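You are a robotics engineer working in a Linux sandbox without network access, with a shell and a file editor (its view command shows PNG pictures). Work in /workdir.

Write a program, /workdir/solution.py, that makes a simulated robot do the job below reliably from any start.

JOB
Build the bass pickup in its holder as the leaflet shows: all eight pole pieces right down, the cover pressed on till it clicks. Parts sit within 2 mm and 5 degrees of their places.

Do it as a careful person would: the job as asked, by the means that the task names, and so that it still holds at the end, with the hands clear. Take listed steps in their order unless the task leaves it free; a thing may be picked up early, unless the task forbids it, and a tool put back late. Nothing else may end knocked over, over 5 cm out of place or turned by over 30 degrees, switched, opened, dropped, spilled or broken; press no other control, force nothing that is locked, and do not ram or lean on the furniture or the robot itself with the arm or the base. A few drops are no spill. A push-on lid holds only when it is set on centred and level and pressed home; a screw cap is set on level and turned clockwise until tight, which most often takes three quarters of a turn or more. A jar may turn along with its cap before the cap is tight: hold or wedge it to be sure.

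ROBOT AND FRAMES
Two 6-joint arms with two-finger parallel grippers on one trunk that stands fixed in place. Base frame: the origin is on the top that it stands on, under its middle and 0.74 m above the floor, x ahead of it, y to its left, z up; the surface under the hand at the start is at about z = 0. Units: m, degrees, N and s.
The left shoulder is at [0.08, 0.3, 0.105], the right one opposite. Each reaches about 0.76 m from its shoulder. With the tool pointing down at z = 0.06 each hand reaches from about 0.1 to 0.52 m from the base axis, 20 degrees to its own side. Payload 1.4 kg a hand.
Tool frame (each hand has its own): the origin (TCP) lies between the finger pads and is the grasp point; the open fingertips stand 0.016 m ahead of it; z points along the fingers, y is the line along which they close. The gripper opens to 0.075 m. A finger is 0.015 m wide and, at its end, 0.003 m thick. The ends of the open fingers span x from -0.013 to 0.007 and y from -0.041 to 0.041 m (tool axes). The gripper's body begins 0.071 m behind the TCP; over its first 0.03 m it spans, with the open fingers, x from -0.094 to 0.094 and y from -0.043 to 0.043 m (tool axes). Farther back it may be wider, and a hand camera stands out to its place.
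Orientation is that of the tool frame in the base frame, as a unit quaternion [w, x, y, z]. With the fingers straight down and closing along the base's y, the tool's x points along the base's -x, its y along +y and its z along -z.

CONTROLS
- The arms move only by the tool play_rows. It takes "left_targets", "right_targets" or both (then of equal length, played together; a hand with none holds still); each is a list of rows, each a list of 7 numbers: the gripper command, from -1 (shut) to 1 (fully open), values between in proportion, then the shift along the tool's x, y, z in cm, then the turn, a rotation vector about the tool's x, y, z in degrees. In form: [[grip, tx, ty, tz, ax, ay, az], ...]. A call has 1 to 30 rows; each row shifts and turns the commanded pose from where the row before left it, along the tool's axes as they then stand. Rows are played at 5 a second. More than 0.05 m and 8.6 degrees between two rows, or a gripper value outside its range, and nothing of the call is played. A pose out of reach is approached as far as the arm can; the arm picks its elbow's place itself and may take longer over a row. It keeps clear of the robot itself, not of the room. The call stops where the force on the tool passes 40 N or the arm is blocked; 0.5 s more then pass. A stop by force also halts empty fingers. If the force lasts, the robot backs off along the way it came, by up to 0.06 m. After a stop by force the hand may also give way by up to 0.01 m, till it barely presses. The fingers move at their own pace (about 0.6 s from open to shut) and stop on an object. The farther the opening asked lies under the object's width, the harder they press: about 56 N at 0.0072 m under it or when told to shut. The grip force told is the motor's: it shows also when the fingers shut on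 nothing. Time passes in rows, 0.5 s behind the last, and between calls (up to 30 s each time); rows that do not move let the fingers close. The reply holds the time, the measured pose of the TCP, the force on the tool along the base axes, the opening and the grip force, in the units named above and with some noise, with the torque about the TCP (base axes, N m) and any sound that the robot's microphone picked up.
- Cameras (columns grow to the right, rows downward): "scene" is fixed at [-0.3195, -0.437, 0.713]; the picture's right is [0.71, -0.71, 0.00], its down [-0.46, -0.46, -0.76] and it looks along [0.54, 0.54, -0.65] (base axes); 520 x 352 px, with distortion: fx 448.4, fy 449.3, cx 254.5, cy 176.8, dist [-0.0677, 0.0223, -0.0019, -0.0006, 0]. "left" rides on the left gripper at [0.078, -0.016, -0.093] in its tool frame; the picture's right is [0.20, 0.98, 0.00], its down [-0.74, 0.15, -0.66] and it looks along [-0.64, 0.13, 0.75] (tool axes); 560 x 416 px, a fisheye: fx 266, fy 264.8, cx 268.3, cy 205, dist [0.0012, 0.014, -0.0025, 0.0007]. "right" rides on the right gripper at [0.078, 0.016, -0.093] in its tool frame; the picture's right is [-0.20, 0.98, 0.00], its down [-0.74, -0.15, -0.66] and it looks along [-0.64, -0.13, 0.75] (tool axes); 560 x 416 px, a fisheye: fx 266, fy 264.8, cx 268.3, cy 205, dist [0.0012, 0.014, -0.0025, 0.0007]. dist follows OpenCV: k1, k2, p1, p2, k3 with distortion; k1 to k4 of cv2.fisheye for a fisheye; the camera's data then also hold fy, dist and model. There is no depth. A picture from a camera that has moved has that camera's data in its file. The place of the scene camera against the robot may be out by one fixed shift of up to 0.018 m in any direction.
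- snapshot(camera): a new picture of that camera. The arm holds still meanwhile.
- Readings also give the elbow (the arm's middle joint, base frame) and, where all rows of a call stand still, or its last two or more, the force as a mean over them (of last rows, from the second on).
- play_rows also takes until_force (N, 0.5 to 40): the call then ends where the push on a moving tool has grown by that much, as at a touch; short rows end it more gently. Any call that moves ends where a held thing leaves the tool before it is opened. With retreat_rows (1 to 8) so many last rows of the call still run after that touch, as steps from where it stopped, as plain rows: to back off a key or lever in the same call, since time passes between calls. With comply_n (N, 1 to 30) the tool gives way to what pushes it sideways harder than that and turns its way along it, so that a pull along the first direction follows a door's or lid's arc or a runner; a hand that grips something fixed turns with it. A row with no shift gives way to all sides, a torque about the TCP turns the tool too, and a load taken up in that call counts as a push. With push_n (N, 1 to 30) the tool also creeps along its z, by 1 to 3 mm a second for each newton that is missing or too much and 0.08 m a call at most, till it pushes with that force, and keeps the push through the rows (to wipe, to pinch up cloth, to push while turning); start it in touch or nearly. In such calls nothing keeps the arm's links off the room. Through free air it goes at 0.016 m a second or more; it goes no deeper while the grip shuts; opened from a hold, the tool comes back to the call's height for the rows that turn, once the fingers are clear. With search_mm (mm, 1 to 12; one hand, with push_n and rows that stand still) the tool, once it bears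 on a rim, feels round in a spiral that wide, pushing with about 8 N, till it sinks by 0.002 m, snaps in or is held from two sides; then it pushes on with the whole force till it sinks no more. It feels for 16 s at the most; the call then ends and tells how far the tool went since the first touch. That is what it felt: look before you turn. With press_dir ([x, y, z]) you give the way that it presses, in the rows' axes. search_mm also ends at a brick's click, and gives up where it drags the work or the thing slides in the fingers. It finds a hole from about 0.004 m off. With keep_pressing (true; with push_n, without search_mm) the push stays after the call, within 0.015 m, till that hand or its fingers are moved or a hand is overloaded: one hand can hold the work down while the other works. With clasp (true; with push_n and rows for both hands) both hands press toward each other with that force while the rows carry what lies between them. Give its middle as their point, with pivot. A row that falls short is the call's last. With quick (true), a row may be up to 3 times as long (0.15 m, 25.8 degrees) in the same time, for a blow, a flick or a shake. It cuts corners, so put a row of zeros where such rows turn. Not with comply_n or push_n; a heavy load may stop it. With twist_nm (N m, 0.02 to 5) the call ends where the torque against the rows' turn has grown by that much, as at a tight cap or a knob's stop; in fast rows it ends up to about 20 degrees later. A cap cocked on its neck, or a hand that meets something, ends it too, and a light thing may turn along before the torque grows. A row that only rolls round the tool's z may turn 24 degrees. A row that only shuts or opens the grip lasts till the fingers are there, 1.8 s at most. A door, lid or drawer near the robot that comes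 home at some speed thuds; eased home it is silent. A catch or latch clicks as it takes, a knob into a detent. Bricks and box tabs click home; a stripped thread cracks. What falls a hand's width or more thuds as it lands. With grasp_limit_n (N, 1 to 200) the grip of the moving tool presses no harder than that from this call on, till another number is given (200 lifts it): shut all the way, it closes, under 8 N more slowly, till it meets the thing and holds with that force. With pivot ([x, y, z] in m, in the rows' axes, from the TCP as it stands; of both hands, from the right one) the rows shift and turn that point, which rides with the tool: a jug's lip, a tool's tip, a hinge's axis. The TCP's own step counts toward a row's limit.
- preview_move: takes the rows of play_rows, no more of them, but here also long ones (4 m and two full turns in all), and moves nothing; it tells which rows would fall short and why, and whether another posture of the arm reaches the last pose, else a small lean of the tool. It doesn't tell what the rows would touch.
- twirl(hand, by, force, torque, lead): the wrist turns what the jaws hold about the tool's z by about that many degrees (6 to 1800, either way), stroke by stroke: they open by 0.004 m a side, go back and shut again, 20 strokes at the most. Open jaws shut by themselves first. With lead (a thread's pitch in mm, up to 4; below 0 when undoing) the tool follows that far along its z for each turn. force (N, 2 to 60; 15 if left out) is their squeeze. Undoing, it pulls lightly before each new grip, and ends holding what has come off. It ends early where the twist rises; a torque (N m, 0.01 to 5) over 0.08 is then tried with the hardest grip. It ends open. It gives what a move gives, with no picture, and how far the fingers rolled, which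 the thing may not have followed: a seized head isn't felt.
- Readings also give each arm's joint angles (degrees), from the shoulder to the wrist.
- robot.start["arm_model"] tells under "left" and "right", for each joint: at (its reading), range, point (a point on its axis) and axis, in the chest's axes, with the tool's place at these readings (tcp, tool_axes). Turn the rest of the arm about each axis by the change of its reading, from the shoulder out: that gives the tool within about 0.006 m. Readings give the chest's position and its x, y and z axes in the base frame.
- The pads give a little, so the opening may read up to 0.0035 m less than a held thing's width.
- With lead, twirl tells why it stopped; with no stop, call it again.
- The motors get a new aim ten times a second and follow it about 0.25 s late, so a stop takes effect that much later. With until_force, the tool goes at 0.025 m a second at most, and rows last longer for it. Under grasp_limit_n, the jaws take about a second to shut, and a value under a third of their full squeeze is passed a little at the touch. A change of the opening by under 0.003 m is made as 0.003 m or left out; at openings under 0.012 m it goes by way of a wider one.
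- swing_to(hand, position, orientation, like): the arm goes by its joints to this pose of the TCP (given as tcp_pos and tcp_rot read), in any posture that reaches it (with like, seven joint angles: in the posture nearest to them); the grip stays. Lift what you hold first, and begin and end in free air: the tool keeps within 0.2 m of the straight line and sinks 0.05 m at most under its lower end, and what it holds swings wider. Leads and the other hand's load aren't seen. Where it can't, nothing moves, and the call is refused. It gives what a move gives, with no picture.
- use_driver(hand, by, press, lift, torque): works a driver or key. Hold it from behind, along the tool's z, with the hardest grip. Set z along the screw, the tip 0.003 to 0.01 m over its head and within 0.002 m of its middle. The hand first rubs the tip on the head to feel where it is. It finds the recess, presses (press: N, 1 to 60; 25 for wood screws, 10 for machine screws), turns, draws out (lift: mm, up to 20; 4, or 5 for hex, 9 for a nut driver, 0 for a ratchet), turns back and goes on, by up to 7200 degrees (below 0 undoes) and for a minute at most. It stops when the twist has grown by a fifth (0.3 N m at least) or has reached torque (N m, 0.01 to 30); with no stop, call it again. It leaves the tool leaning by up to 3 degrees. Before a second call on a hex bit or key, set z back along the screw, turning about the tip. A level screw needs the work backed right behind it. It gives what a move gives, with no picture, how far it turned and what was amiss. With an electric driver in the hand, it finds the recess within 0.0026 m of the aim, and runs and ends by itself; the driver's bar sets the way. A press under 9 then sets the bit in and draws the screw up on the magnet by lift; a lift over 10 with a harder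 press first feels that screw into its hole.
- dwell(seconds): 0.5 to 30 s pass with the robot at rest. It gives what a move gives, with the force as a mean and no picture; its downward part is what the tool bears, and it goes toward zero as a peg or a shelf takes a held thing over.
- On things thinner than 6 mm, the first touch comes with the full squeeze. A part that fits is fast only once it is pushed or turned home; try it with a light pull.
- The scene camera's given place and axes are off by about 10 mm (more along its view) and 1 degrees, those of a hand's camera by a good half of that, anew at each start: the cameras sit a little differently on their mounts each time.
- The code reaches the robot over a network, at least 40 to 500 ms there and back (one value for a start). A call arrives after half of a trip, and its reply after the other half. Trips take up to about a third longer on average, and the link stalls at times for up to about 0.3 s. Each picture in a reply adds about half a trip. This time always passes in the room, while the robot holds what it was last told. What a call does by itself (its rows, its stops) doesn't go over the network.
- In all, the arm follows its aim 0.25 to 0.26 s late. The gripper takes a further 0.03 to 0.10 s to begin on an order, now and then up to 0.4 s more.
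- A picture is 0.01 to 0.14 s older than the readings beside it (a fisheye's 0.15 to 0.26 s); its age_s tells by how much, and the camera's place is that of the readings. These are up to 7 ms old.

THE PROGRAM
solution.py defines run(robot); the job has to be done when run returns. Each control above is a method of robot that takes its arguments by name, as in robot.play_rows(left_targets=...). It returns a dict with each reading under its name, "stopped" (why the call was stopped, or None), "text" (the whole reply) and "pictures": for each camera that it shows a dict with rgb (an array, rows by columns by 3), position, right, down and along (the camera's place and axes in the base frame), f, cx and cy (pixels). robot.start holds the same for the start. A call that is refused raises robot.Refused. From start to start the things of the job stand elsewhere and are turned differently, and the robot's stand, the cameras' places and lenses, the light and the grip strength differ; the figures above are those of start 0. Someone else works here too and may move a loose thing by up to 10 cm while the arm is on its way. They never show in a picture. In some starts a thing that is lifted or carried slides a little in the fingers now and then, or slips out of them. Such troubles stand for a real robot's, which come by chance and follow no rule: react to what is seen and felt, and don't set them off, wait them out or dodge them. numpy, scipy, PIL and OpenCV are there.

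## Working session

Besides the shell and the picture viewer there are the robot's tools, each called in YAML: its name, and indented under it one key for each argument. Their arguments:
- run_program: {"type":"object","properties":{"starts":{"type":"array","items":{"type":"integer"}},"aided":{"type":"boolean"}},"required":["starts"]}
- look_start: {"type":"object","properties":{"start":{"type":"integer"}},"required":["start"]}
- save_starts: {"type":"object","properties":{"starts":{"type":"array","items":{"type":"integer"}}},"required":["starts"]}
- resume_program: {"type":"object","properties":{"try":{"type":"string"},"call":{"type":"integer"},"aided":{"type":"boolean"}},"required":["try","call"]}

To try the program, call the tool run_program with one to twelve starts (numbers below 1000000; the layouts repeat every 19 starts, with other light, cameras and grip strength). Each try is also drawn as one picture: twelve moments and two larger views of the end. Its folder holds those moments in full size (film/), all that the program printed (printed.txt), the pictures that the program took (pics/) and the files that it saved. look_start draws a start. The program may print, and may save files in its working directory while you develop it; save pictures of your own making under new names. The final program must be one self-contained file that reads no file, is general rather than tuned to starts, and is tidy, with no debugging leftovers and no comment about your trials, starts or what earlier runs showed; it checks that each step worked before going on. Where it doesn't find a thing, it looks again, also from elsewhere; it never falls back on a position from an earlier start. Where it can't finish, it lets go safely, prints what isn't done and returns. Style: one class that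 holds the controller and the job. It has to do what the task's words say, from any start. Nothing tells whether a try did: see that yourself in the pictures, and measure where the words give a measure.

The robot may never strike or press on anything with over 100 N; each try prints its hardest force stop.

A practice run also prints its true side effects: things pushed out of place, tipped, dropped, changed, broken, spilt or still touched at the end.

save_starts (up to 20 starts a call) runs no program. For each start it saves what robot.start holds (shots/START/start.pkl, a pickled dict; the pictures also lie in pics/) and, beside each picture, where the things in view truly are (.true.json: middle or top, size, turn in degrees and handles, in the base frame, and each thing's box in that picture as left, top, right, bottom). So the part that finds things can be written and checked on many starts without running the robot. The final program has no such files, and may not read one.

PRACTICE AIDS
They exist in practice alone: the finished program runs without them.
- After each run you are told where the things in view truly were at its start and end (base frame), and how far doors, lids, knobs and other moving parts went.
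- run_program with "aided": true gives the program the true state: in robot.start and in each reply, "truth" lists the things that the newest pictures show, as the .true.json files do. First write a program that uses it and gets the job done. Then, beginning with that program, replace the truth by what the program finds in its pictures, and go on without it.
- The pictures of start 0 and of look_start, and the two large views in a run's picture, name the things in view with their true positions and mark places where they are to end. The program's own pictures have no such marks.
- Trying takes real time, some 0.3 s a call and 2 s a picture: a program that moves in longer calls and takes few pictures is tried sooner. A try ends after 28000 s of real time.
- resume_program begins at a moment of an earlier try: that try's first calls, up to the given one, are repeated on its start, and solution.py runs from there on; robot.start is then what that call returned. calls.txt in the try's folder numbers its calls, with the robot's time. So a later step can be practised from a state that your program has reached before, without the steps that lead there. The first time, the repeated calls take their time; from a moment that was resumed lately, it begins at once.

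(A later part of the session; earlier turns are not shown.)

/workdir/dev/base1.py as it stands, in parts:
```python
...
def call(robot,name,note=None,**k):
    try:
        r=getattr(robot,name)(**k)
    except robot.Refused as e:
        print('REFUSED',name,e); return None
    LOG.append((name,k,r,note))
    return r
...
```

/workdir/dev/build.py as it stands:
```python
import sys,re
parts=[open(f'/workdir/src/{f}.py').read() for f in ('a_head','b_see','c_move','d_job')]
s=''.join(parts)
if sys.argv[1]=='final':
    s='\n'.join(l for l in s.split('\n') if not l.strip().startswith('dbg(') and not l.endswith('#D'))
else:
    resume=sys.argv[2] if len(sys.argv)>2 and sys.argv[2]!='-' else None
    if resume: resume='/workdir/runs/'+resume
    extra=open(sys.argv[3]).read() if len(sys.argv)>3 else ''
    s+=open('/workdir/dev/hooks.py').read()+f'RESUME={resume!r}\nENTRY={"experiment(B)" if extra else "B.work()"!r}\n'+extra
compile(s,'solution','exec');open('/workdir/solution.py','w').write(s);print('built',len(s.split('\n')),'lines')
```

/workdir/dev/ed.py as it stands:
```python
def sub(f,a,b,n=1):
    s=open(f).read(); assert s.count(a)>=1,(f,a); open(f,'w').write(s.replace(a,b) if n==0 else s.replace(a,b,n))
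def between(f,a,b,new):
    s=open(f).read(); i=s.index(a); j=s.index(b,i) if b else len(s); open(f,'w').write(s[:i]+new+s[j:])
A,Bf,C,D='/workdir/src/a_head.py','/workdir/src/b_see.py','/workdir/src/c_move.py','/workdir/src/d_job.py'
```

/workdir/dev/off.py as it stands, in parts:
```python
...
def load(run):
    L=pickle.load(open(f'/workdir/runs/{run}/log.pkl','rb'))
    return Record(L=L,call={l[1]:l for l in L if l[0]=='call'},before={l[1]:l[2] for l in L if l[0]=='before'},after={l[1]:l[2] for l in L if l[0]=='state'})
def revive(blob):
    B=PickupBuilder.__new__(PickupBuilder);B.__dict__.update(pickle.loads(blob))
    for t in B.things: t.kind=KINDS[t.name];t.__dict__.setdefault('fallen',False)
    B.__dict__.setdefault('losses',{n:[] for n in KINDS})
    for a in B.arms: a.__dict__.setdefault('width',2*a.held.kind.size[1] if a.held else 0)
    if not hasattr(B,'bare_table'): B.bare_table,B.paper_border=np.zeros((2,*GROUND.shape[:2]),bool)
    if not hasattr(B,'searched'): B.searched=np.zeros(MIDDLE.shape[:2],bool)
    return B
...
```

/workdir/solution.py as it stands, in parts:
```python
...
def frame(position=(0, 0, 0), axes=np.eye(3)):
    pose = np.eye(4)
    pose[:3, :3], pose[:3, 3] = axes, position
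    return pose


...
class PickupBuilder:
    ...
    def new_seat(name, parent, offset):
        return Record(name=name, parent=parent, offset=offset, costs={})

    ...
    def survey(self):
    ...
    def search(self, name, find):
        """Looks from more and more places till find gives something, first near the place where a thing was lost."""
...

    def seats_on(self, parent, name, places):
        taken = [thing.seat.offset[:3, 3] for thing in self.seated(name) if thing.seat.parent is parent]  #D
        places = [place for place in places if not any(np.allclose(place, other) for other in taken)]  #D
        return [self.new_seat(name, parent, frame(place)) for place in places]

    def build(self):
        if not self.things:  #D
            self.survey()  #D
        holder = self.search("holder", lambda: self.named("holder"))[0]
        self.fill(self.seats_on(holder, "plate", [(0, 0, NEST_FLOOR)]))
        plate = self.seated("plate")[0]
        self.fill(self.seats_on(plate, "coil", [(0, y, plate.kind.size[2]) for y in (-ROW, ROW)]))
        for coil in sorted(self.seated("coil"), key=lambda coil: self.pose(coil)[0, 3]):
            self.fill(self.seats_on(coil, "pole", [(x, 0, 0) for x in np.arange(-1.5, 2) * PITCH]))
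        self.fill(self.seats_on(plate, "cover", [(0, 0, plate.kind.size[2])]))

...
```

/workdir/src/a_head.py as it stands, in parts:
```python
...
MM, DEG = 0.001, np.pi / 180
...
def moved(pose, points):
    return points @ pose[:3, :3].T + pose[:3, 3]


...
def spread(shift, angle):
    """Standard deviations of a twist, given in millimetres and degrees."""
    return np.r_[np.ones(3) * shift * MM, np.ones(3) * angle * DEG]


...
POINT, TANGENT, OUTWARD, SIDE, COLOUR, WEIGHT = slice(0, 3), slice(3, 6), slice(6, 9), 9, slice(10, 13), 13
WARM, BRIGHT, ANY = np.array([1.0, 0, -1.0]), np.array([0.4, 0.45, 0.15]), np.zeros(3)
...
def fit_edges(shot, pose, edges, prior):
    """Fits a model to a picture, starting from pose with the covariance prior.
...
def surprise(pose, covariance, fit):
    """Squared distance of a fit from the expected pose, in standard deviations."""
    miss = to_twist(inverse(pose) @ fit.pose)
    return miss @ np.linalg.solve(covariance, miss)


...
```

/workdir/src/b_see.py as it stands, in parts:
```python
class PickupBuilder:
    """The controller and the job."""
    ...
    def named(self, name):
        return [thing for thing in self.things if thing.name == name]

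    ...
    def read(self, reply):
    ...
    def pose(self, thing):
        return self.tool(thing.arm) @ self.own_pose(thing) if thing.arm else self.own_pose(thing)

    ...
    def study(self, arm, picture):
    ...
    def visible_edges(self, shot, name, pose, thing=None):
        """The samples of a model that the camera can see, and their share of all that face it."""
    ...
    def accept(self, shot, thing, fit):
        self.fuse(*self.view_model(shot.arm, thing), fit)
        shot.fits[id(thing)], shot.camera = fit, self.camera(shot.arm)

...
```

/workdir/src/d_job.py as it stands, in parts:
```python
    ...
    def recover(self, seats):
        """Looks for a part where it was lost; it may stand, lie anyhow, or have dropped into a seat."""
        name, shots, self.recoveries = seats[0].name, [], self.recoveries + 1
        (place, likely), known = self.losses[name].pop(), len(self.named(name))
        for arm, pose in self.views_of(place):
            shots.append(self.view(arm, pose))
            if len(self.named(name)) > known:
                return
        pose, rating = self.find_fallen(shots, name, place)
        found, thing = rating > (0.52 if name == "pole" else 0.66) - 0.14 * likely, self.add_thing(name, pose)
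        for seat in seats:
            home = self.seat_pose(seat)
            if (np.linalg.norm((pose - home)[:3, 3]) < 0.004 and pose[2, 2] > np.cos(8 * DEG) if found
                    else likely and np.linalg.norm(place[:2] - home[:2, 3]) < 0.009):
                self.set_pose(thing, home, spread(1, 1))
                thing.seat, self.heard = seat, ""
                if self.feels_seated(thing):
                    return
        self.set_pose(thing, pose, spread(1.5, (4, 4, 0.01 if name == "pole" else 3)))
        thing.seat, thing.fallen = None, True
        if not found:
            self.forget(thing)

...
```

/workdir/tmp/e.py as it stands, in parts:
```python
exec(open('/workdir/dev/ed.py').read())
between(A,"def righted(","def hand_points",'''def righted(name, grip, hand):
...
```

```bash
cd /workdir; cat > tmp/k6.py <<'E'
exec(open('/workdir/dev/off.py').read())
cases=[('032_start93',n) for n in (39,55,93,112,129)]+[('032_start89',40),('031_start93',44),('031_start89',41),('031_start90',53)]
for run,n in cases:
    R=load(run);u=[v for v in R.call[n][4]['truth'] if 'basep' in v['name']][0];out=''
    for anyc,tilt in ((1,4),(0,4),(1,2),(0,2)):
        def tf(self,shot,thing,pose,prior):
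            edges=self.visible_edges(shot,thing.name,pose,thing)[0]
            if anyc: edges[:,COLOUR]=ANY
            fit=fit_edges(shot,pose,edges,prior);self.m=fit.match
            if fit.match>0.6 and surprise(pose,prior,fit)<16: self.accept(shot,thing,fit)
        PickupBuilder.track_fallen=tf
        B=revive(R.before[n]);t=B.named('plate')[0];B.cov[t.slots[3:5],t.slots[3:5]]=(tilt*DEG)**2
        P0=B.pose(t);_,_,_,k,r=R.call[n];B.study(B.arms[k['camera']=='right'],r['pictures'][k['camera']]);P=B.pose(t)
        f=lambda P:'%s t%.0f'%(((moved(P,np.array([0,0,0.005]))-u['centre'])*1000).round(1),np.degrees(np.arccos(P[2,2])))
        out+=' | %.2f %s'%(B.m,f(P))
    print(run[4:],n,u['tilt'],f(P0),out)
E
python3 tmp/k6.py
```

```text
start93 39 14 [-0.8 -0.9  0.5] t15  | 0.84 [-3.2  0.4  2.4] t19 | 0.85 [-1.1 -1.   0.6] t14 | 0.87 [-1.  -1.   0.7] t14 | 0.84 [-1.  -1.   0.6] t14
start93 55 11 [-0.3 -2.3 -0. ] t11  | 0.78 [-1.3 -1.2  0.7] t13 | 0.81 [-1.4 -1.2  0.1] t12 | 0.79 [-1.3 -1.2  0.8] t12 | 0.82 [-1.4 -1.2  0.2] t12
start93 93 2 [-0.2 -2.   1.8] t2  | 0.80 [-0.8 -1.9  3.8] t8 | 0.77 [-0.9 -1.9  4. ] t8 | 0.81 [-0.8 -1.9  4. ] t8 | 0.78 [-0.9 -1.9  4.1] t8
start93 112 2 [ 0.5 -2.4  0.7] t1  | 0.64 [-0.6 -2.2  4. ] t9 | 0.63 [-0.6 -2.2  3.9] t9 | 0.80 [ 0.3 -2.1  0.3] t1 | 0.81 [ 0.3 -2.1  0.3] t2
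start93 129 2 [ 0.5 -2.3  0.6] t0  | 0.97 [ 0.5 -1.8  0.5] t3 | 0.95 [ 0.5 -1.8  0.8] t4 | 0.97 [ 0.5 -1.8  0.5] t3 | 0.95 [ 0.5 -1.8  0.7] t4
start89 40 13 [-0.1 -1.  -1.3] t11  | 0.94 [-0.2 -0.9  0.1] t13 | 0.94 [-0.4 -1.   0.5] t13 | 0.94 [-0.3 -0.9  0.2] t13 | 0.93 [-0.5 -1.   0.5] t12
start93 44 15 [-1.8 -1.   1.2] t14  | 0.74 [-1.8 -1.3  1.3] t16 | 0.65 [-1.8 -1.4  1.3] t16 | 0.73 [-1.8 -1.3  1.3] t15 | 0.64 [-1.8 -1.4  1.3] t16
start89 41 15 [-0.7 -0.5  2. ] t15  | 0.98 [-0.8 -0.5  0.1] t15 | 0.97 [-0.8 -0.5  0.3] t15 | 0.98 [-0.8 -0.5  0.1] t15 | 0.97 [-0.8 -0.5  0.3] t15
start90 53 22 [ 0.8 -0.4 -0.6] t24  | 0.84 [ 0.6 -1.3  1. ] t21 | 0.90 [ 0.5 -1.2  0.1] t21 | 0.85 [ 0.7 -1.5  1.1] t22 | 0.88 [ 0.6 -1.2  0.1] t22
```

```bash
cd /workdir; python3 - <<'E'
exec(open('/workdir/dev/ed.py').read())
sub(D,'''spread(1.5, (4, 4, 0.01 if name == "pole" else 3))''','''spread(1.5, (4, 4, 0.01) if name == "pole" else (2, 2, 3))''')
E
rm -rf tmp/src_032; cp -r src tmp/src_032; python3 dev/build.py dev; cat dev/stat.py; df -h /workdir | tail -1
```

```text
built 2103 lines
import sys,glob,re,collections
for d in sorted(glob.glob('/workdir/runs/%s_start*'%sys.argv[1]),key=lambda s:int(s.split('start')[1])):
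    try: L=open(d+'/log.txt').read().split('\n')
    except Exception: print(d,'no log');continue
    out=[];cur=None
    for l in L:
        if '=== fill' in l: w=l.split();cur=[w[3][:3]+w[4][0].upper(),0,''];out.append(cur)
        elif 'touch: depth' in l: cur[1]+=1
        elif 'INJECTED' in l: cur[2]+='~INJ'
        elif 'FALLEN' in l: cur=['\n    F%s'%re.sub(' +',' ',l.replace('FALLEN','')),1,''];out.append(cur)
        elif 'SETBACK' in l: cur[2]+='<%s %s>'%(l.split()[0],l.split('SETBACK')[1].strip().replace('a part slipped out of the fingers','slip').replace('had to be set down elsewhere first','set down'))
        elif ' tamp ' in l: cur[2]+='T'
        elif ' proud ' in l: cur[2]+='(%.1f)'%float(l.split()[-1])
        elif 'pressed: ' in l and 'depth' not in l: cur[2]=re.sub(r'@\d+$','',cur[2])+'@'+l.split()[2]
        elif '>>' in l and 'snap' not in l and cur: cur[2]+='{%s %s}'%(l.split()[0],l.split('>>')[1][:30])
        elif 'GIVE UP' in l or 'Traceback' in l or 'LOST' in l: out.append(['!!'+l.split()[0]+l[l.find('LOST'):] if 'LOST' in l else '!!'+l,1,''])
    print(d.split('_start')[1],' '.join(o[0]+('' if o[1]<=1 else 'x%d'%o[1])+o[2] for o in out),L[-2].split('cpu')[-1])
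/dev/vda        252G   17G   66G  20% /
```

run_program:
  starts: [100,101,102,103,104,105,106,107,108,109,110,111]
  aided: true

```text
start 100: the program ran to its end; ended at 694 s after 299 calls; force stops 0; side effects: none; picture: runs/033_start100/film.png
truly, at the start (base frame, m): pickup baseplate middle [0.299, 0.353, 0.023], turned -93.0 degrees; pickup coil middle [0.152, 0.275, 0.007], turned -107.0 degrees; pickup coil middle [0.422, 0.183, 0.007], turned -92.0 degrees; pole piece middle [0.133, -0.005, 0.011], turned 99.0 degrees; pole piece middle [0.271, -0.063, 0.015], turned -99.0 degrees; pole piece middle [0.181, -0.05, 0.011], turned 6.0 degrees; pole piece middle [0.115, -0.176, 0.011], turned 150.0 degrees; pole piece middle [0.32, -0.035, 0.015], turned -99.0 degrees; pole piece middle [0.315, -0.07, 0.015], turned -99.0 degrees; pole piece middle [0.309, -0.106, 0.015], turned -99.0 degrees; pole piece middle [0.303, -0.141, 0.015], turned -99.0 degrees; pickup cover middle [0.441, -0.077, 0.009], turned -85.0 degrees; plate rest middle [0.299, 0.353, 0.009], turned -93.0 degrees; pole block middle [0.29, -0.084, 0.006], turned -99.0 degrees; leaflet middle [0.602, 0.016, 0.133], turned -92.0 degrees
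truly, at the end (base frame, m): pickup baseplate middle [0.312, 0.125, 0.027], turned 90.0 degrees; pickup coil middle [0.323, 0.124, 0.032], turned 90.0 degrees; pickup coil middle [0.299, 0.124, 0.032], turned -90.0 degrees; pole piece middle [0.299, 0.115, 0.036], turned 174.0 degrees; pole piece middle [0.299, 0.134, 0.036], turned -115.0 degrees; pole piece middle [0.299, 0.153, 0.036], turned 84.0 degrees; pole piece middle [0.299, 0.096, 0.036], turned 133.0 degrees; pole piece middle [0.323, 0.153, 0.036], turned -56.0 degrees; pole piece middle [0.323, 0.115, 0.036], turned -57.0 degrees; pole piece middle [0.323, 0.134, 0.036], turned -34.0 degrees; pickup cover middle [0.312, 0.125, 0.034], turned -90.0 degrees; plate rest middle [0.299, 0.353, 0.009], turned -93.0 degrees; pole block middle [0.291, -0.086, 0.006], turned -100.0 degrees
Going on after a setback: a coil had to be set down elsewhere first.
Done: all parts are seated and the cover has clicked.

start 101: the program ran to its end; ended at 545 s after 265 calls; force stops 0; side effects: none; picture: runs/033_start101/film.png
truly, at the start (base frame, m): pickup baseplate middle [0.198, 0.212, 0.023], turned -82.0 degrees; pickup coil middle [0.152, 0.052, 0.007], turned 23.0 degrees; pickup coil middle [0.401, 0.152, 0.007], turned 3.0 degrees; pole piece middle [0.207, -0.109, 0.011], turned 25.0 degrees; pole piece middle [0.17, -0.176, 0.011], turned 133.0 degrees; pole piece middle [0.269, -0.222, 0.015], turned -94.0 degrees; pole piece middle [0.329, -0.319, 0.011], turned 96.0 degrees; pole piece middle [0.317, -0.153, 0.015], turned -94.0 degrees; pole piece middle [0.44, -0.044, 0.011], turned -12.0 degrees; pole piece middle [0.326, -0.102, 0.011], turned 60.0 degrees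; pole piece middle [0.31, -0.261, 0.015], turned -94.0 degrees; pickup cover middle [0.42, -0.142, 0.009], turned -93.0 degrees; pole block middle [0.292, -0.205, 0.006], turned -94.0 degrees; plate rest middle [0.198, 0.212, 0.009], turned -82.0 degrees; leaflet middle [0.605, 0.027, 0.133], turned -85.0 degrees
truly, at the end (base frame, m): pickup baseplate middle [0.312, 0.025, 0.027], turned -90.0 degrees; pickup coil middle [0.324, 0.024, 0.032], turned 90.0 degrees; pickup coil middle [0.299, 0.024, 0.032], turned -90.0 degrees; pole piece middle [0.299, -0.004, 0.036], turned -18.0 degrees; pole piece middle [0.299, 0.053, 0.036], turned -166.0 degrees; pole piece middle [0.299, 0.034, 0.036], turned 110.0 degrees; pole piece middle [0.324, 0.015, 0.036], turned -33.0 degrees; pole piece middle [0.324, -0.004, 0.036], turned -45.0 degrees; pole piece middle [0.299, 0.015, 0.036], turned 81.0 degrees; pole piece middle [0.324, 0.053, 0.036], turned -5.0 degrees; pickup cover middle [0.312, 0.025, 0.034], turned -90.0 degrees; plate rest middle [0.198, 0.212, 0.009], turned -82.0 degrees; pole block middle [0.295, -0.204, 0.006], turned -93.0 degrees
Done: all parts are seated and the cover has clicked.

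start 102: the program ran to its end; ended at 565 s after 260 calls; force stops 0; side effects: none; picture: runs/033_start102/film.png
truly, at the start (base frame, m): pickup baseplate middle [0.265, 0.252, 0.023], turned -103.0 degrees; pickup coil middle [0.196, 0.029, 0.007], turned 106.0 degrees; pickup coil middle [0.396, 0.247, 0.007], turned 62.0 degrees; pole piece middle [0.196, -0.076, 0.011], turned -117.0 degrees; pole piece middle [0.114, -0.03, 0.011], turned -5.0 degrees; pole piece middle [0.115, -0.125, 0.011], turned -146.0 degrees; pole piece middle [0.229, -0.1, 0.011], turned 85.0 degrees; pole piece middle [0.319, -0.126, 0.015], turned -90.0 degrees; pole piece middle [0.357, -0.101, 0.011], turned 5.0 degrees; pole piece middle [0.319, -0.198, 0.015], turned -90.0 degrees; pole piece middle [0.386, -0.307, 0.011], turned -80.0 degrees; pickup cover middle [0.409, -0.133, 0.009], turned -97.0 degrees; plate rest middle [0.265, 0.252, 0.009], turned -103.0 degrees; pole block middle [0.297, -0.18, 0.006], turned -90.0 degrees; leaflet middle [0.603, 0.069, 0.133], turned -83.0 degrees
truly, at the end (base frame, m): pickup baseplate middle [0.312, 0.025, 0.027], turned -90.0 degrees; pickup coil middle [0.299, 0.024, 0.032], turned 90.0 degrees; pickup coil middle [0.324, 0.024, 0.032], turned -90.0 degrees; pole piece middle [0.299, 0.015, 0.036], turned -93.0 degrees; pole piece middle [0.299, 0.053, 0.036], turned 86.0 degrees; pole piece middle [0.299, 0.034, 0.036], turned 100.0 degrees; pole piece middle [0.324, 0.053, 0.036], turned -51.0 degrees; pole piece middle [0.323, 0.034, 0.036], turned -30.0 degrees; pole piece middle [0.323, 0.015, 0.036], turned -32.0 degrees; pole piece middle [0.299, -0.004, 0.036], turned -65.0 degrees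; pickup cover middle [0.312, 0.025, 0.034], turned -90.0 degrees; plate rest middle [0.265, 0.252, 0.009], turned -103.0 degrees; pole block middle [0.298, -0.178, 0.006], turned -89.0 degrees
Done: all parts are seated and the cover has clicked.

start 103: the program ran to its end; ended at 604 s after 282 calls; force stops 0; side effects: none; picture: runs/033_start103/film.png
truly, at the start (base frame, m): pickup baseplate middle [0.399, 0.248, 0.023], turned -65.0 degrees; pickup coil middle [0.217, 0.107, 0.007], turned 28.0 degrees; pickup coil middle [0.267, 0.224, 0.007], turned -171.0 degrees; pole piece middle [0.317, -0.235, 0.011], turned 135.0 degrees; pole piece middle [0.319, -0.076, 0.015], turned -90.0 degrees; pole piece middle [0.319, -0.148, 0.015], turned -90.0 degrees; pole piece middle [0.319, -0.184, 0.015], turned -90.0 degrees; pickup cover middle [0.415, -0.167, 0.009], turned -90.0 degrees; plate rest middle [0.399, 0.248, 0.009], turned -65.0 degrees; pole block middle [0.297, -0.13, 0.006], turned -90.0 degrees; leaflet middle [0.589, -0.015, 0.133], turned -96.0 degrees
truly, at the end (base frame, m): pickup baseplate middle [0.312, 0.075, 0.027], turned -90.0 degrees; pickup coil middle [0.324, 0.074, 0.032], turned -90.0 degrees; pickup coil middle [0.299, 0.074, 0.032], turned 90.0 degrees; pole piece middle [0.299, 0.103, 0.036], turned -88.0 degrees; pole piece middle [0.299, 0.065, 0.036], turned 18.0 degrees; pole piece middle [0.324, 0.046, 0.036], turned -34.0 degrees; pole piece middle [0.299, 0.084, 0.036], turned -165.0 degrees; pole piece middle [0.324, 0.103, 0.036], turned -34.0 degrees; pole piece middle [0.299, 0.046, 0.036], turned 169.0 degrees; pole piece middle [0.324, 0.084, 0.036], turned -53.0 degrees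; pickup cover middle [0.312, 0.075, 0.034], turned -90.0 degrees; plate rest middle [0.399, 0.248, 0.009], turned -65.0 degrees; pole block middle [0.299, -0.13, 0.006], turned -89.0 degrees
Done: all parts are seated and the cover has clicked.

start 104: the program ran to its end; ended at 513 s after 250 calls; force stops 0; side effects: none; picture: runs/033_start104/film.png
truly, at the start (base frame, m): pickup baseplate middle [0.276, 0.207, 0.023], turned -68.0 degrees; pickup coil middle [0.381, 0.234, 0.007], turned -44.0 degrees; pickup coil middle [0.206, 0.066, 0.007], turned 48.0 degrees; pole piece middle [0.277, -0.239, 0.015], turned -91.0 degrees; pole piece middle [0.322, -0.203, 0.015], turned -91.0 degrees; pole piece middle [0.321, -0.239, 0.015], turned -91.0 degrees; pole piece middle [0.321, -0.275, 0.015], turned -91.0 degrees; pickup cover middle [0.428, -0.07, 0.009], turned -96.0 degrees; pole block middle [0.3, -0.221, 0.006], turned -91.0 degrees; plate rest middle [0.276, 0.207, 0.009], turned -68.0 degrees; leaflet middle [0.58, 0.076, 0.133], turned -90.0 degrees
truly, at the end (base frame, m): pickup baseplate middle [0.312, 0.025, 0.027], turned -90.0 degrees; pickup coil middle [0.299, 0.025, 0.032], turned -90.0 degrees; pickup coil middle [0.324, 0.024, 0.032], turned 90.0 degrees; pole piece middle [0.299, 0.053, 0.036], turned -15.0 degrees; pole piece middle [0.299, 0.015, 0.036], turned 146.0 degrees; pole piece middle [0.299, -0.004, 0.036], turned -57.0 degrees; pole piece middle [0.299, 0.034, 0.036], turned -33.0 degrees; pole piece middle [0.324, 0.053, 0.036], turned -41.0 degrees; pole piece middle [0.324, 0.015, 0.036], turned -12.0 degrees; pole piece middle [0.324, 0.034, 0.036], turned -95.0 degrees; pickup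 cover middle [0.312, 0.025, 0.034], turned -90.0 degrees; pole block middle [0.306, -0.221, 0.006], turned -89.0 degrees; plate rest middle [0.276, 0.207, 0.009], turned -68.0 degrees
Done: all parts are seated and the cover has clicked.

start 105: the program ran to its end; ended at 621 s after 282 calls; force stops 0; side effects: none; picture: runs/033_start105/film.png
truly, at the start (base frame, m): pickup baseplate middle [0.267, 0.195, 0.023], turned -84.0 degrees; pickup coil middle [0.343, 0.135, 0.007], turned -73.0 degrees; pickup coil middle [0.209, 0.003, 0.007], turned 53.0 degrees; pole piece middle [0.234, -0.134, 0.011], turned -168.0 degrees; pole piece middle [0.275, -0.248, 0.015], turned -90.0 degrees; pole piece middle [0.216, -0.281, 0.011], turned 10.0 degrees; pole piece middle [0.319, -0.176, 0.015], turned -90.0 degrees; pole piece middle [0.231, -0.25, 0.011], turned 155.0 degrees; pole piece middle [0.356, -0.219, 0.011], turned 113.0 degrees; pole piece middle [0.319, -0.284, 0.015], turned -90.0 degrees; pickup cover middle [0.405, -0.229, 0.009], turned -90.0 degrees; pole block middle [0.297, -0.23, 0.006], turned -90.0 degrees; plate rest middle [0.267, 0.195, 0.009], turned -84.0 degrees; leaflet middle [0.553, -0.164, 0.133], turned -91.0 degrees
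truly, at the end (base frame, m): pickup baseplate middle [0.312, -0.025, 0.027], turned -90.0 degrees; pickup coil middle [0.324, -0.026, 0.032], turned -90.0 degrees; pickup coil middle [0.299, -0.026, 0.032], turned 90.0 degrees; pole piece middle [0.299, -0.016, 0.036], turned -169.0 degrees; pole piece middle [0.299, -0.054, 0.036], turned 146.0 degrees; pole piece middle [0.324, -0.054, 0.036], turned 37.0 degrees; pole piece middle [0.324, -0.035, 0.036], turned -37.0 degrees; pole piece middle [0.299, 0.003, 0.036], turned -107.0 degrees; pole piece middle [0.299, -0.035, 0.036], turned -176.0 degrees; pole piece middle [0.324, 0.003, 0.036], turned 5.0 degrees; pickup cover middle [0.312, -0.025, 0.034], turned -90.0 degrees; pole block middle [0.301, -0.229, 0.006], turned -89.0 degrees; plate rest middle [0.267, 0.195, 0.009], turned -84.0 degrees; leaflet middle [0.553, -0.164, 0.133], turned -91.0 degrees
Done: all parts are seated and the cover has clicked.

start 106: the program ran to its end; ended at 631 s after 269 calls; force stops 0; side effects: none; picture: runs/033_start106/film.png
truly, at the start (base frame, m): pickup baseplate middle [0.268, 0.247, 0.023], turned -67.0 degrees; pickup coil middle [0.359, 0.21, 0.007], turned 104.0 degrees; pickup coil middle [0.432, 0.284, 0.007], turned -86.0 degrees; pole piece middle [0.231, 0.051, 0.011], turned -53.0 degrees; pole piece middle [0.185, -0.07, 0.011], turned 114.0 degrees; pole piece middle [0.223, -0.048, 0.011], turned 92.0 degrees; pole piece middle [0.178, -0.202, 0.011], turned -162.0 degrees; pole piece middle [0.319, -0.076, 0.015], turned -90.0 degrees; pole piece middle [0.368, -0.065, 0.011], turned 145.0 degrees; pole piece middle [0.319, -0.148, 0.015], turned -90.0 degrees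; pole piece middle [0.316, -0.299, 0.011], turned -75.0 degrees; pickup cover middle [0.402, -0.167, 0.009], turned -93.0 degrees; plate rest middle [0.268, 0.247, 0.009], turned -67.0 degrees; pole block middle [0.297, -0.13, 0.006], turned -90.0 degrees; leaflet middle [0.606, 0.053, 0.133], turned -85.0 degrees
truly, at the end (base frame, m): pickup baseplate middle [0.312, 0.075, 0.027], turned -90.0 degrees; pickup coil middle [0.299, 0.074, 0.032], turned 90.0 degrees; pickup coil middle [0.324, 0.074, 0.032], turned -90.0 degrees; pole piece middle [0.299, 0.102, 0.036], turned 11.0 degrees; pole piece middle [0.299, 0.083, 0.036], turned 124.0 degrees; pole piece middle [0.299, 0.065, 0.036], turned 138.0 degrees; pole piece middle [0.324, 0.065, 0.036], turned -71.0 degrees; pole piece middle [0.324, 0.103, 0.036], turned -33.0 degrees; pole piece middle [0.324, 0.046, 0.036], turned 114.0 degrees; pole piece middle [0.324, 0.084, 0.036], turned -33.0 degrees; pole piece middle [0.299, 0.046, 0.036], turned -14.0 degrees; pickup cover middle [0.312, 0.075, 0.034], turned -90.0 degrees; plate rest middle [0.268, 0.247, 0.009], turned -67.0 degrees; pole block middle [0.299, -0.13, 0.006], turned -90.0 degrees
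Done: all parts are seated and the cover has clicked.

start 107: the program ran to its end; ended at 598 s after 266 calls; force stops 0; side effects: none; picture: runs/033_start107/film.png
truly, at the start (base frame, m): pickup baseplate middle [0.265, 0.239, 0.023], turned -68.0 degrees; pickup coil middle [0.387, 0.205, 0.007], turned -66.0 degrees; pickup coil middle [0.17, 0.153, 0.007], turned -84.0 degrees; pole piece middle [0.274, -0.113, 0.015], turned -91.0 degrees; pole piece middle [0.231, -0.26, 0.011], turned 27.0 degrees; pole piece middle [0.319, -0.078, 0.015], turned -91.0 degrees; pole piece middle [0.318, -0.114, 0.015], turned -91.0 degrees; pole piece middle [0.317, -0.15, 0.015], turned -91.0 degrees; pole piece middle [0.316, -0.186, 0.015], turned -91.0 degrees; pickup cover middle [0.43, -0.131, 0.009], turned -76.0 degrees; plate rest middle [0.265, 0.239, 0.009], turned -68.0 degrees; leaflet middle [0.566, 0.157, 0.133], turned -88.0 degrees; pole block middle [0.296, -0.132, 0.006], turned -91.0 degrees
truly, at the end (base frame, m): pickup baseplate middle [0.312, 0.075, 0.027], turned -90.0 degrees; pickup coil middle [0.324, 0.075, 0.032], turned -90.0 degrees; pickup coil middle [0.3, 0.075, 0.032], turned -90.0 degrees; pole piece middle [0.3, 0.103, 0.036], turned 120.0 degrees; pole piece middle [0.324, 0.103, 0.036], turned -36.0 degrees; pole piece middle [0.3, 0.065, 0.036], turned -138.0 degrees; pole piece middle [0.3, 0.046, 0.036], turned 138.0 degrees; pole piece middle [0.3, 0.084, 0.036], turned -33.0 degrees; pole piece middle [0.324, 0.065, 0.036], turned -35.0 degrees; pole piece middle [0.324, 0.084, 0.036], turned -32.0 degrees; pickup cover middle [0.312, 0.075, 0.034], turned -90.0 degrees; plate rest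 middle [0.265, 0.239, 0.009], turned -68.0 degrees; pole block middle [0.298, -0.131, 0.006], turned -90.0 degrees; leaflet middle [0.566, 0.157, 0.133], turned -88.0 degrees
Done: all parts are seated and the cover has clicked.

start 108: the program ran to its end; ended at 600 s after 250 calls; force stops 0; side effects: none; picture: runs/033_start108/film.png
truly, at the start (base frame, m): pickup baseplate middle [0.358, 0.236, 0.023], turned -118.0 degrees; pickup coil middle [0.422, 0.103, 0.007], turned -178.0 degrees; pickup coil middle [0.15, 0.153, 0.007], turned -90.0 degrees; pole piece middle [0.101, -0.005, 0.011], turned 145.0 degrees; pole piece middle [0.275, -0.162, 0.015], turned -90.0 degrees; pole piece middle [0.168, -0.193, 0.011], turned -52.0 degrees; pole piece middle [0.221, -0.225, 0.011], turned -1.0 degrees; pole piece middle [0.319, -0.126, 0.015], turned -90.0 degrees; pole piece middle [0.319, -0.162, 0.015], turned -90.0 degrees; pole piece middle [0.368, -0.081, 0.011], turned 30.0 degrees; pole piece middle [0.243, -0.27, 0.011], turned 26.0 degrees; pickup cover middle [0.436, -0.162, 0.009], turned -86.0 degrees; plate rest middle [0.358, 0.236, 0.009], turned -118.0 degrees; pole block middle [0.297, -0.18, 0.006], turned -90.0 degrees; leaflet middle [0.596, 0.042, 0.133], turned -85.0 degrees
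truly, at the end (base frame, m): pickup baseplate middle [0.312, 0.025, 0.027], turned 90.0 degrees; pickup coil middle [0.324, 0.025, 0.032], turned 90.0 degrees; pickup coil middle [0.3, 0.025, 0.032], turned -90.0 degrees; pole piece middle [0.3, 0.053, 0.036], turned -136.0 degrees; pole piece middle [0.324, 0.034, 0.036], turned -121.0 degrees; pole piece middle [0.3, -0.004, 0.036], turned 11.0 degrees; pole piece middle [0.324, 0.053, 0.036], turned -32.0 degrees; pole piece middle [0.324, 0.015, 0.036], turned -33.0 degrees; pole piece middle [0.324, -0.004, 0.036], turned -47.0 degrees; pole piece middle [0.3, 0.015, 0.036], turned 49.0 degrees; pickup cover middle [0.312, 0.025, 0.034], turned -90.0 degrees; plate rest middle [0.358, 0.236, 0.009], turned -119.0 degrees; pole block middle [0.3, -0.177, 0.006], turned -91.0 degrees
Done: all parts are seated and the cover has clicked.

start 109: the program ran to its end; ended at 636 s after 278 calls; force stops 0; side effects: none; picture: runs/033_start109/film.png
truly, at the start (base frame, m): pickup baseplate middle [0.242, 0.353, 0.023], turned -70.0 degrees; pickup coil middle [0.401, 0.23, 0.007], turned -17.0 degrees; pickup coil middle [0.181, 0.194, 0.007], turned -163.0 degrees; pole piece middle [0.225, 0.132, 0.011], turned 167.0 degrees; pole piece middle [0.085, 0.047, 0.011], turned 170.0 degrees; pole piece middle [0.254, -0.099, 0.015], turned -96.0 degrees; pole piece middle [0.172, -0.198, 0.011], turned 77.0 degrees; pole piece middle [0.306, -0.032, 0.015], turned -96.0 degrees; pole piece middle [0.302, -0.068, 0.015], turned -96.0 degrees; pole piece middle [0.323, -0.103, 0.011], turned 23.0 degrees; pole piece middle [0.294, -0.139, 0.015], turned -96.0 degrees; pickup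 cover middle [0.464, -0.073, 0.009], turned -128.0 degrees; leaflet middle [0.591, 0.232, 0.133], turned -88.0 degrees; plate rest middle [0.242, 0.353, 0.009], turned -70.0 degrees; pole block middle [0.278, -0.083, 0.006], turned -96.0 degrees
truly, at the end (base frame, m): pickup baseplate middle [0.312, 0.125, 0.027], turned -90.0 degrees; pickup coil middle [0.3, 0.125, 0.032], turned -90.0 degrees; pickup coil middle [0.324, 0.125, 0.032], turned 90.0 degrees; pole piece middle [0.3, 0.153, 0.036], turned -147.0 degrees; pole piece middle [0.3, 0.115, 0.036], turned -116.0 degrees; pole piece middle [0.324, 0.115, 0.036], turned -34.0 degrees; pole piece middle [0.324, 0.153, 0.036], turned -33.0 degrees; pole piece middle [0.323, 0.134, 0.036], turned -33.0 degrees; pole piece middle [0.3, 0.096, 0.036], turned 65.0 degrees; pole piece middle [0.3, 0.134, 0.036], turned -97.0 degrees; pickup cover middle [0.312, 0.125, 0.034], turned -90.0 degrees; plate rest middle [0.242, 0.353, 0.009], turned -70.0 degrees; pole block middle [0.278, -0.085, 0.006], turned -97.0 degrees; leaflet middle [0.591, 0.232, 0.133], turned -88.0 degrees
Done: all parts are seated and the cover has clicked.

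start 110: the program ran to its end; ended at 544 s after 266 calls; force stops 0; side effects: none; picture: runs/033_start110/film.png
truly, at the start (base frame, m): pickup baseplate middle [0.198, 0.173, 0.023], turned -125.0 degrees; pickup coil middle [0.41, -0.073, 0.007], turned 41.0 degrees; pickup coil middle [0.423, 0.055, 0.007], turned 102.0 degrees; pole piece middle [0.319, -0.126, 0.015], turned -90.0 degrees; pole piece middle [0.319, -0.162, 0.015], turned -90.0 degrees; pole piece middle [0.319, -0.198, 0.015], turned -90.0 degrees; pole piece middle [0.319, -0.234, 0.015], turned -90.0 degrees; pickup cover middle [0.396, -0.224, 0.009], turned -91.0 degrees; pole block middle [0.297, -0.18, 0.006], turned -90.0 degrees; plate rest middle [0.198, 0.173, 0.009], turned -125.0 degrees; leaflet middle [0.624, -0.035, 0.133], turned -93.0 degrees
truly, at the end (base frame, m): pickup baseplate middle [0.312, 0.025, 0.027], turned -90.0 degrees; pickup coil middle [0.324, 0.024, 0.032], turned 90.0 degrees; pickup coil middle [0.3, 0.024, 0.032], turned 90.0 degrees; pole piece middle [0.3, -0.004, 0.036], turned 2.0 degrees; pole piece middle [0.3, 0.015, 0.036], turned 119.0 degrees; pole piece middle [0.299, 0.034, 0.036], turned 135.0 degrees; pole piece middle [0.299, 0.053, 0.036], turned 160.0 degrees; pole piece middle [0.323, 0.053, 0.036], turned -33.0 degrees; pole piece middle [0.324, 0.015, 0.036], turned -34.0 degrees; pole piece middle [0.323, 0.034, 0.036], turned -101.0 degrees; pole piece middle [0.324, -0.004, 0.036], turned -101.0 degrees; pickup cover middle [0.312, 0.025, 0.034], turned -90.0 degrees; plate rest middle [0.198, 0.173, 0.009], turned -125.0 degrees; pole block middle [0.301, -0.178, 0.006], turned -89.0 degrees
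Done: all parts are seated and the cover has clicked.

start 111: the program ran to its end; ended at 527 s after 258 calls; force stops 0; side effects: none; picture: runs/033_start111/film.png
truly, at the start (base frame, m): pickup baseplate middle [0.228, 0.225, 0.023], turned -69.0 degrees; pickup coil middle [0.178, 0.088, 0.007], turned -131.0 degrees; pickup coil middle [0.363, 0.173, 0.007], turned 114.0 degrees; pole piece middle [0.172, -0.074, 0.011], turned -33.0 degrees; pole piece middle [0.251, -0.172, 0.011], turned 18.0 degrees; pole piece middle [0.068, -0.149, 0.011], turned 145.0 degrees; pole piece middle [0.215, -0.145, 0.011], turned 17.0 degrees; pole piece middle [0.39, 0.003, 0.011], turned 38.0 degrees; pole piece middle [0.319, -0.162, 0.015], turned -90.0 degrees; pole piece middle [0.376, -0.208, 0.011], turned 154.0 degrees; pole piece middle [0.319, -0.234, 0.015], turned -90.0 degrees; pickup cover middle [0.409, -0.123, 0.009], turned -78.0 degrees; pole block middle [0.297, -0.18, 0.006], turned -90.0 degrees; plate rest middle [0.228, 0.225, 0.009], turned -69.0 degrees; leaflet middle [0.593, 0.037, 0.133], turned -98.0 degrees
truly, at the end (base frame, m): pickup baseplate middle [0.312, 0.025, 0.027], turned -90.0 degrees; pickup coil middle [0.324, 0.025, 0.032], turned -90.0 degrees; pickup coil middle [0.3, 0.025, 0.032], turned 90.0 degrees; pole piece middle [0.3, 0.053, 0.036], turned 35.0 degrees; pole piece middle [0.324, 0.053, 0.036], turned 101.0 degrees; pole piece middle [0.299, 0.034, 0.036], turned -169.0 degrees; pole piece middle [0.3, -0.004, 0.036], turned -25.0 degrees; pole piece middle [0.324, 0.015, 0.036], turned -123.0 degrees; pole piece middle [0.3, 0.015, 0.036], turned -176.0 degrees; pole piece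 middle [0.324, 0.034, 0.036], turned -102.0 degrees; pickup cover middle [0.312, 0.025, 0.034], turned -90.0 degrees; plate rest middle [0.228, 0.225, 0.009], turned -69.0 degrees; pole block middle [0.3, -0.179, 0.006], turned -90.0 degrees
Going on after a setback: the coil is gone.
Done: all parts are seated and the cover has clicked.
```

```bash
cd /workdir; python3 dev/stat.py 033 | cut -c1-230; cat > dev/fin.py <<'E'
import pickle,glob,sys,numpy as np
for d in sorted(glob.glob('/workdir/runs/%s_start*'%sys.argv[1]),key=lambda s:int(s.split('start')[1])):
    L=pickle.load(open(d+'/log.pkl','rb'));last=[l for l in L if l[0]=='call' and l[2]=='snapshot'][-1][4].get('truth') or []
    P=[t for t in last if t['name']=='pole piece'];c=[t for t in last if 'cover' in t['name']]
    print(d.split('start')[1],'poles',len(P),sorted({t['centre'][2] for t in P}),'cover',[(t['centre'][2],t['tilt']) for t in c],end=' | ')
E
python3 dev/fin.py 033
```

```text
100 plaL coiL coiL<80 a coil set down> coiL polLT(0.2) polL polL polL polL polL polL polR covRx2@21  54.260 pics 60
101 plaL coiL coiL polR polR polR polR polR polR polRT(-0.7) polR covR@21  41.944 pics 57
102 plaL coiL coiL polL polR polR polR polR polR polR polR covR@21  41.877 pics 56
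103 plaLx2 coiL coiL polLT(0.6) polLT(0.7) polL polR polR !!187LOST ['pole'] polL polR polR covR@21  49.177 pics 59
104 plaL coiL coiL polR polR polR polR polR polR polR polR covR@21  41.707 pics 56
105 plaL coiR coiL polR polR polRT(-0.2) polR polRT(-0.4) polR polRT(-0.6) polR covR@21  42.012 pics 59
106 plaL coiL coiL polL polL polL polR polR polR polLT(-0.2) polR covR@25  43.602 pics 57
107 plaL coiL coiL polL polL polRT(-0.1) polL polL polR polR polR covR@21  48.554 pics 57
108 plaL coiL coiL polL polR polR polR polR polR polRT(0.4) polR covR@21  43.214 pics 57
109 plaL coiL coiL polR !!105LOST ['pole'] polL polL polL polL polL polL polR covR@25  47.271 pics 56
110 plaL coiL coiR polR polR polR polR polR polR polR polRT(-0.8) covR@17  42.409 pics 57
111 plaL coiL coiL<60 the coil is gone> !!60LOST ['coil'] coiL polLT(-0.2) polR polR polR polR polR polR polR covR@21  46.617 pics 59
100 poles 8 [0.036] cover [(0.034, 0)] | 101 poles 8 [0.036] cover [(0.034, 0)] | 102 poles 8 [0.036] cover [(0.034, 0)] | 103 poles 8 [0.036] cover [(0.034, 0)] | 104 poles 8 [0.036] cover [(0.034, 0)] | 105 poles 8 [0.036] cover [(0.034, 0)] | 106 poles 8 [0.036] cover [(0.034, 0)] | 107 poles 8 [0.036] cover [(0.034, 0)] | 108 poles 8 [0.036] cover [(0.034, 0)] | 109 poles 8 [0.036] cover [(0.034, 0)] | 110 poles 8 [0.036] cover [(0.034, 0)] | 111 poles 8 [0.036] cover [(0.034, 0)] | 
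```

View /workdir/runs/033_start100/film.png

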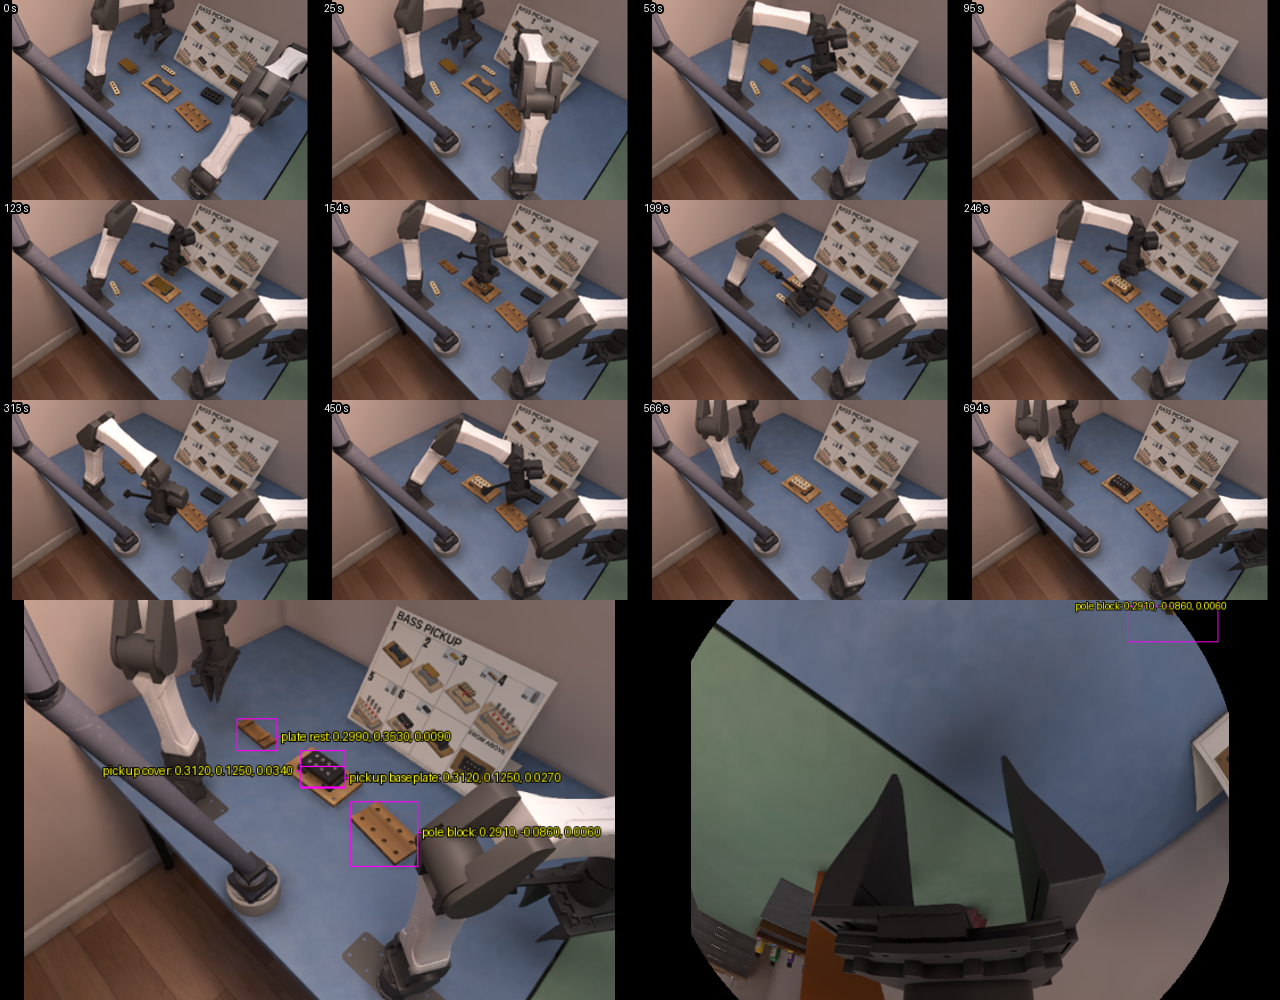

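```bash
cd /workdir; python3 - <<'E'
exec(open('/workdir/dev/ed.py').read())
between(D,'    def seats_on(self','    def build(self)','''    def seats_on(self, parent, name, places):
        return [self.new_seat(name, parent, frame(place)) for place in places]

''')
sub(D,'''        if not self.things:  #D
            self.survey()  #D
''','''        self.survey()
''')
E
python3 dev/build.py final; cat > dev/lint.py <<'E'
import ast,re,collections
src=open('/workdir/solution.py').read();tree=ast.parse(src)
loads=collections.Counter(n.id for n in ast.walk(tree) if isinstance(n,ast.Name) and isinstance(n.ctx,ast.Load))
attrs=collections.Counter(n.attr for n in ast.walk(tree) if isinstance(n,ast.Attribute) and isinstance(n.ctx,ast.Load))
for n in tree.body:
    names=[]
    if isinstance(n,(ast.FunctionDef,ast.ClassDef)): names=[n.name]
    elif isinstance(n,ast.Assign): names=[m.id for t in n.targets for m in ast.walk(t) if isinstance(m,ast.Name)]
    elif isinstance(n,(ast.Import,ast.ImportFrom)): names=[a.asname or a.name for a in n.names]
    for x in names:
        if not loads[x]: print('unused global',x)
    if isinstance(n,ast.ClassDef):
        for m in n.body:
            if isinstance(m,ast.FunctionDef) and not attrs[m.name]: print('unused method',m.name)
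for f in ast.walk(tree):
    if isinstance(f,ast.FunctionDef):
        st={n.id for n in ast.walk(f) if isinstance(n,ast.Name) and isinstance(n.ctx,ast.Store)}|{a.arg for a in f.args.args}
        ld={n.id for n in ast.walk(f) if isinstance(n,ast.Name) and isinstance(n.ctx,ast.Load)}
        if st-ld-{'_'}: print('unused local',f.name,st-ld-{'_'})
stored={n.attr for n in ast.walk(tree) if isinstance(n,ast.Attribute) and isinstance(n.ctx,ast.Store)}|{k.arg for n in ast.walk(tree) if isinstance(n,ast.Call) and getattr(n.func,'id','')=='Record' for k in n.keywords}
print('attrs never read',stored-set(attrs))
import builtins
defined={n.id for n in ast.walk(tree) if isinstance(n,ast.Name) and isinstance(n.ctx,ast.Store)}|{n.name for n in ast.walk(tree) if isinstance(n,(ast.FunctionDef,ast.ClassDef))}|{a.arg for n in ast.walk(tree) if isinstance(n,ast.arguments) for a in n.args+n.kwonlyargs+[n.vararg,n.kwarg] if a}|{a.asname or a.name for n in ast.walk(tree) if isinstance(n,(ast.Import,ast.ImportFrom)) for a in n.names}|{n.name for n in ast.walk(tree) if isinstance(n,ast.ExceptHandler)}
print('undefined',set(loads)-defined-set(dir(builtins)))
L=src.split('\n');print('lines',len(L),'long',[(i+1,len(l)) for i,l in enumerate(L) if len(l)>135]);print([l for l in L if re.search(r'dbg|#D|open\(|truth|trial|start \d',l)])
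E
python3 dev/lint.py; grep -n "covR\|=== fill cover" runs/033_start100/log.txt; awk '$1>=268' runs/033_start100/log.txt | grep -v "nudge\|settle" | cut -c1-150;  awk '$1>=25 && $1<=50' runs/033_start103/log.txt | grep -v "nudge\|settle" | cut -c1-150
```

```text
built 1971 lines
unused method __init__
unused global run
unused local joint_error {'self'}
unused local foot {'self'}
unused local sample {'self'}
unused local lifted {'self'}
attrs never read {'swell', 'force'}
undefined set()
lines 1971 long [(498, 140), (985, 139), (1456, 139), (1574, 138), (1690, 138), (1961, 141)]
[]
262:262 === fill cover right lean 20.000 cost 4.816 [ 0.44 -0.08  0.  ] [0.31 0.12 0.02]
269      lower -1.148
269 lowered, left -1.148
270 in hand [ 3.93 -0.25 20.79] [-0.41 19.92 -0.28] opening 0.052
273    look right +pla:0.66/6 *cov:0.78/6 [T-E [1.26 0.16 1.3 ] tilt 1/0.8] 
275    look right *cov:0.67/1 [T-E [ 2.11 -0.27  1.89] tilt 1/0.9] 
278 touch: depth -0.305 miss [ 0.61  0.39 -0.    0.28  0.08  0.01] force [-2.5 -2.7  2. ]
279 pressed: depth [1.68 0.53 1.22] force [-1.2 -1.3  6.5]
282    look right *cov:0.71/0 [T-E [ 2.03 -0.26  1.52] tilt 1/1.3] 
288 touch: depth 1.550 miss [-0.17 -0.21  0.   -0.17 -0.05  0.07] force [-2.7 -4.2  0.1]
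289 pressed: depth [2.21 1.22 9.55] force [-0.2  1.1  3.4]
290 pressed: depth [ 2.15 -0.48 14.45] slid 0.477
291 pressed: 13 [307.2  124.52  23.32] force [ 3.1  4.3 15.5]
292 pressed: 17 [304.82 123.65  21.23] force [ 3.   4.3 20.4]
293    >> heard: snap
293 pressed: 21 [305.15 121.7   19.03] force [ 1.5  3.1 23.2]
297    look right +cov:0.65/3 +pol:0.79/30 +pol:0.85/11 +pol:0.89/2 +pol:0.89/3 +pol:1.00/5 +pol:0.89/0 +pol:0.83/0 +pol:0.56/6 [T-E [ 2.29  0.1  -0.1
297 seated True [-0.01  0.24  0.28]
297 CHECKPOINT
299 real 1075.622 cpu 54.260 pics 60
 25 in hand [-0.69 -0.44 10.64] [-0.62  5.05  0.67] opening 0.053
 28 slide allowed plate 2.748 [ 0.43 -0.13 -0.41 -0.22 -0.    0.47]
 28    look left SLID! 0.55>0.81 [ 0.43 -0.41 -0.  ] *pla:0.81/3 [T-E [ 1.26 -0.12  0.88] tilt 1/1.1] 
 30    look left *pla:0.78/2 [T-E [1.59 0.14 0.58] tilt 1/0.7] 
 34 touch: depth 1.166 miss [ 0.18 -0.7   0.   -0.24  0.04  0.22] force [-4.4  2.4  1.9]
 35 pressed: depth [-0.5  -1.02  2.2 ] force [-1.4  0.  11.8]
 38    look left *pla:0.82/0 [T-E [1.14 0.3  1.95] tilt 2/1.9] 
 40 touch: depth 2.124 miss [-0.3   0.06  0.    0.36  0.02 -0.09] force [-3.8  2.3  2.2]
 41 pressed: depth [0.33 0.09 2.69] force [-2.4  0.9 10.8]
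 45    look left +pla:0.82/6 [T-E [ 1.09 -0.45 -0.4 ] tilt 0/0.2] 
 45 seated True [0.14 0.53 0.76]
 45 CHECKPOINT
 45 === fill coil left lean 5.000 cost 0.976 [ 0.27  0.22 -0.  ] [0.3  0.08 0.03]
 48    look left +pla:0.75/3 [T-E [ 1.14 -0.31 -0.3 ] tilt 0/0.1] 
```

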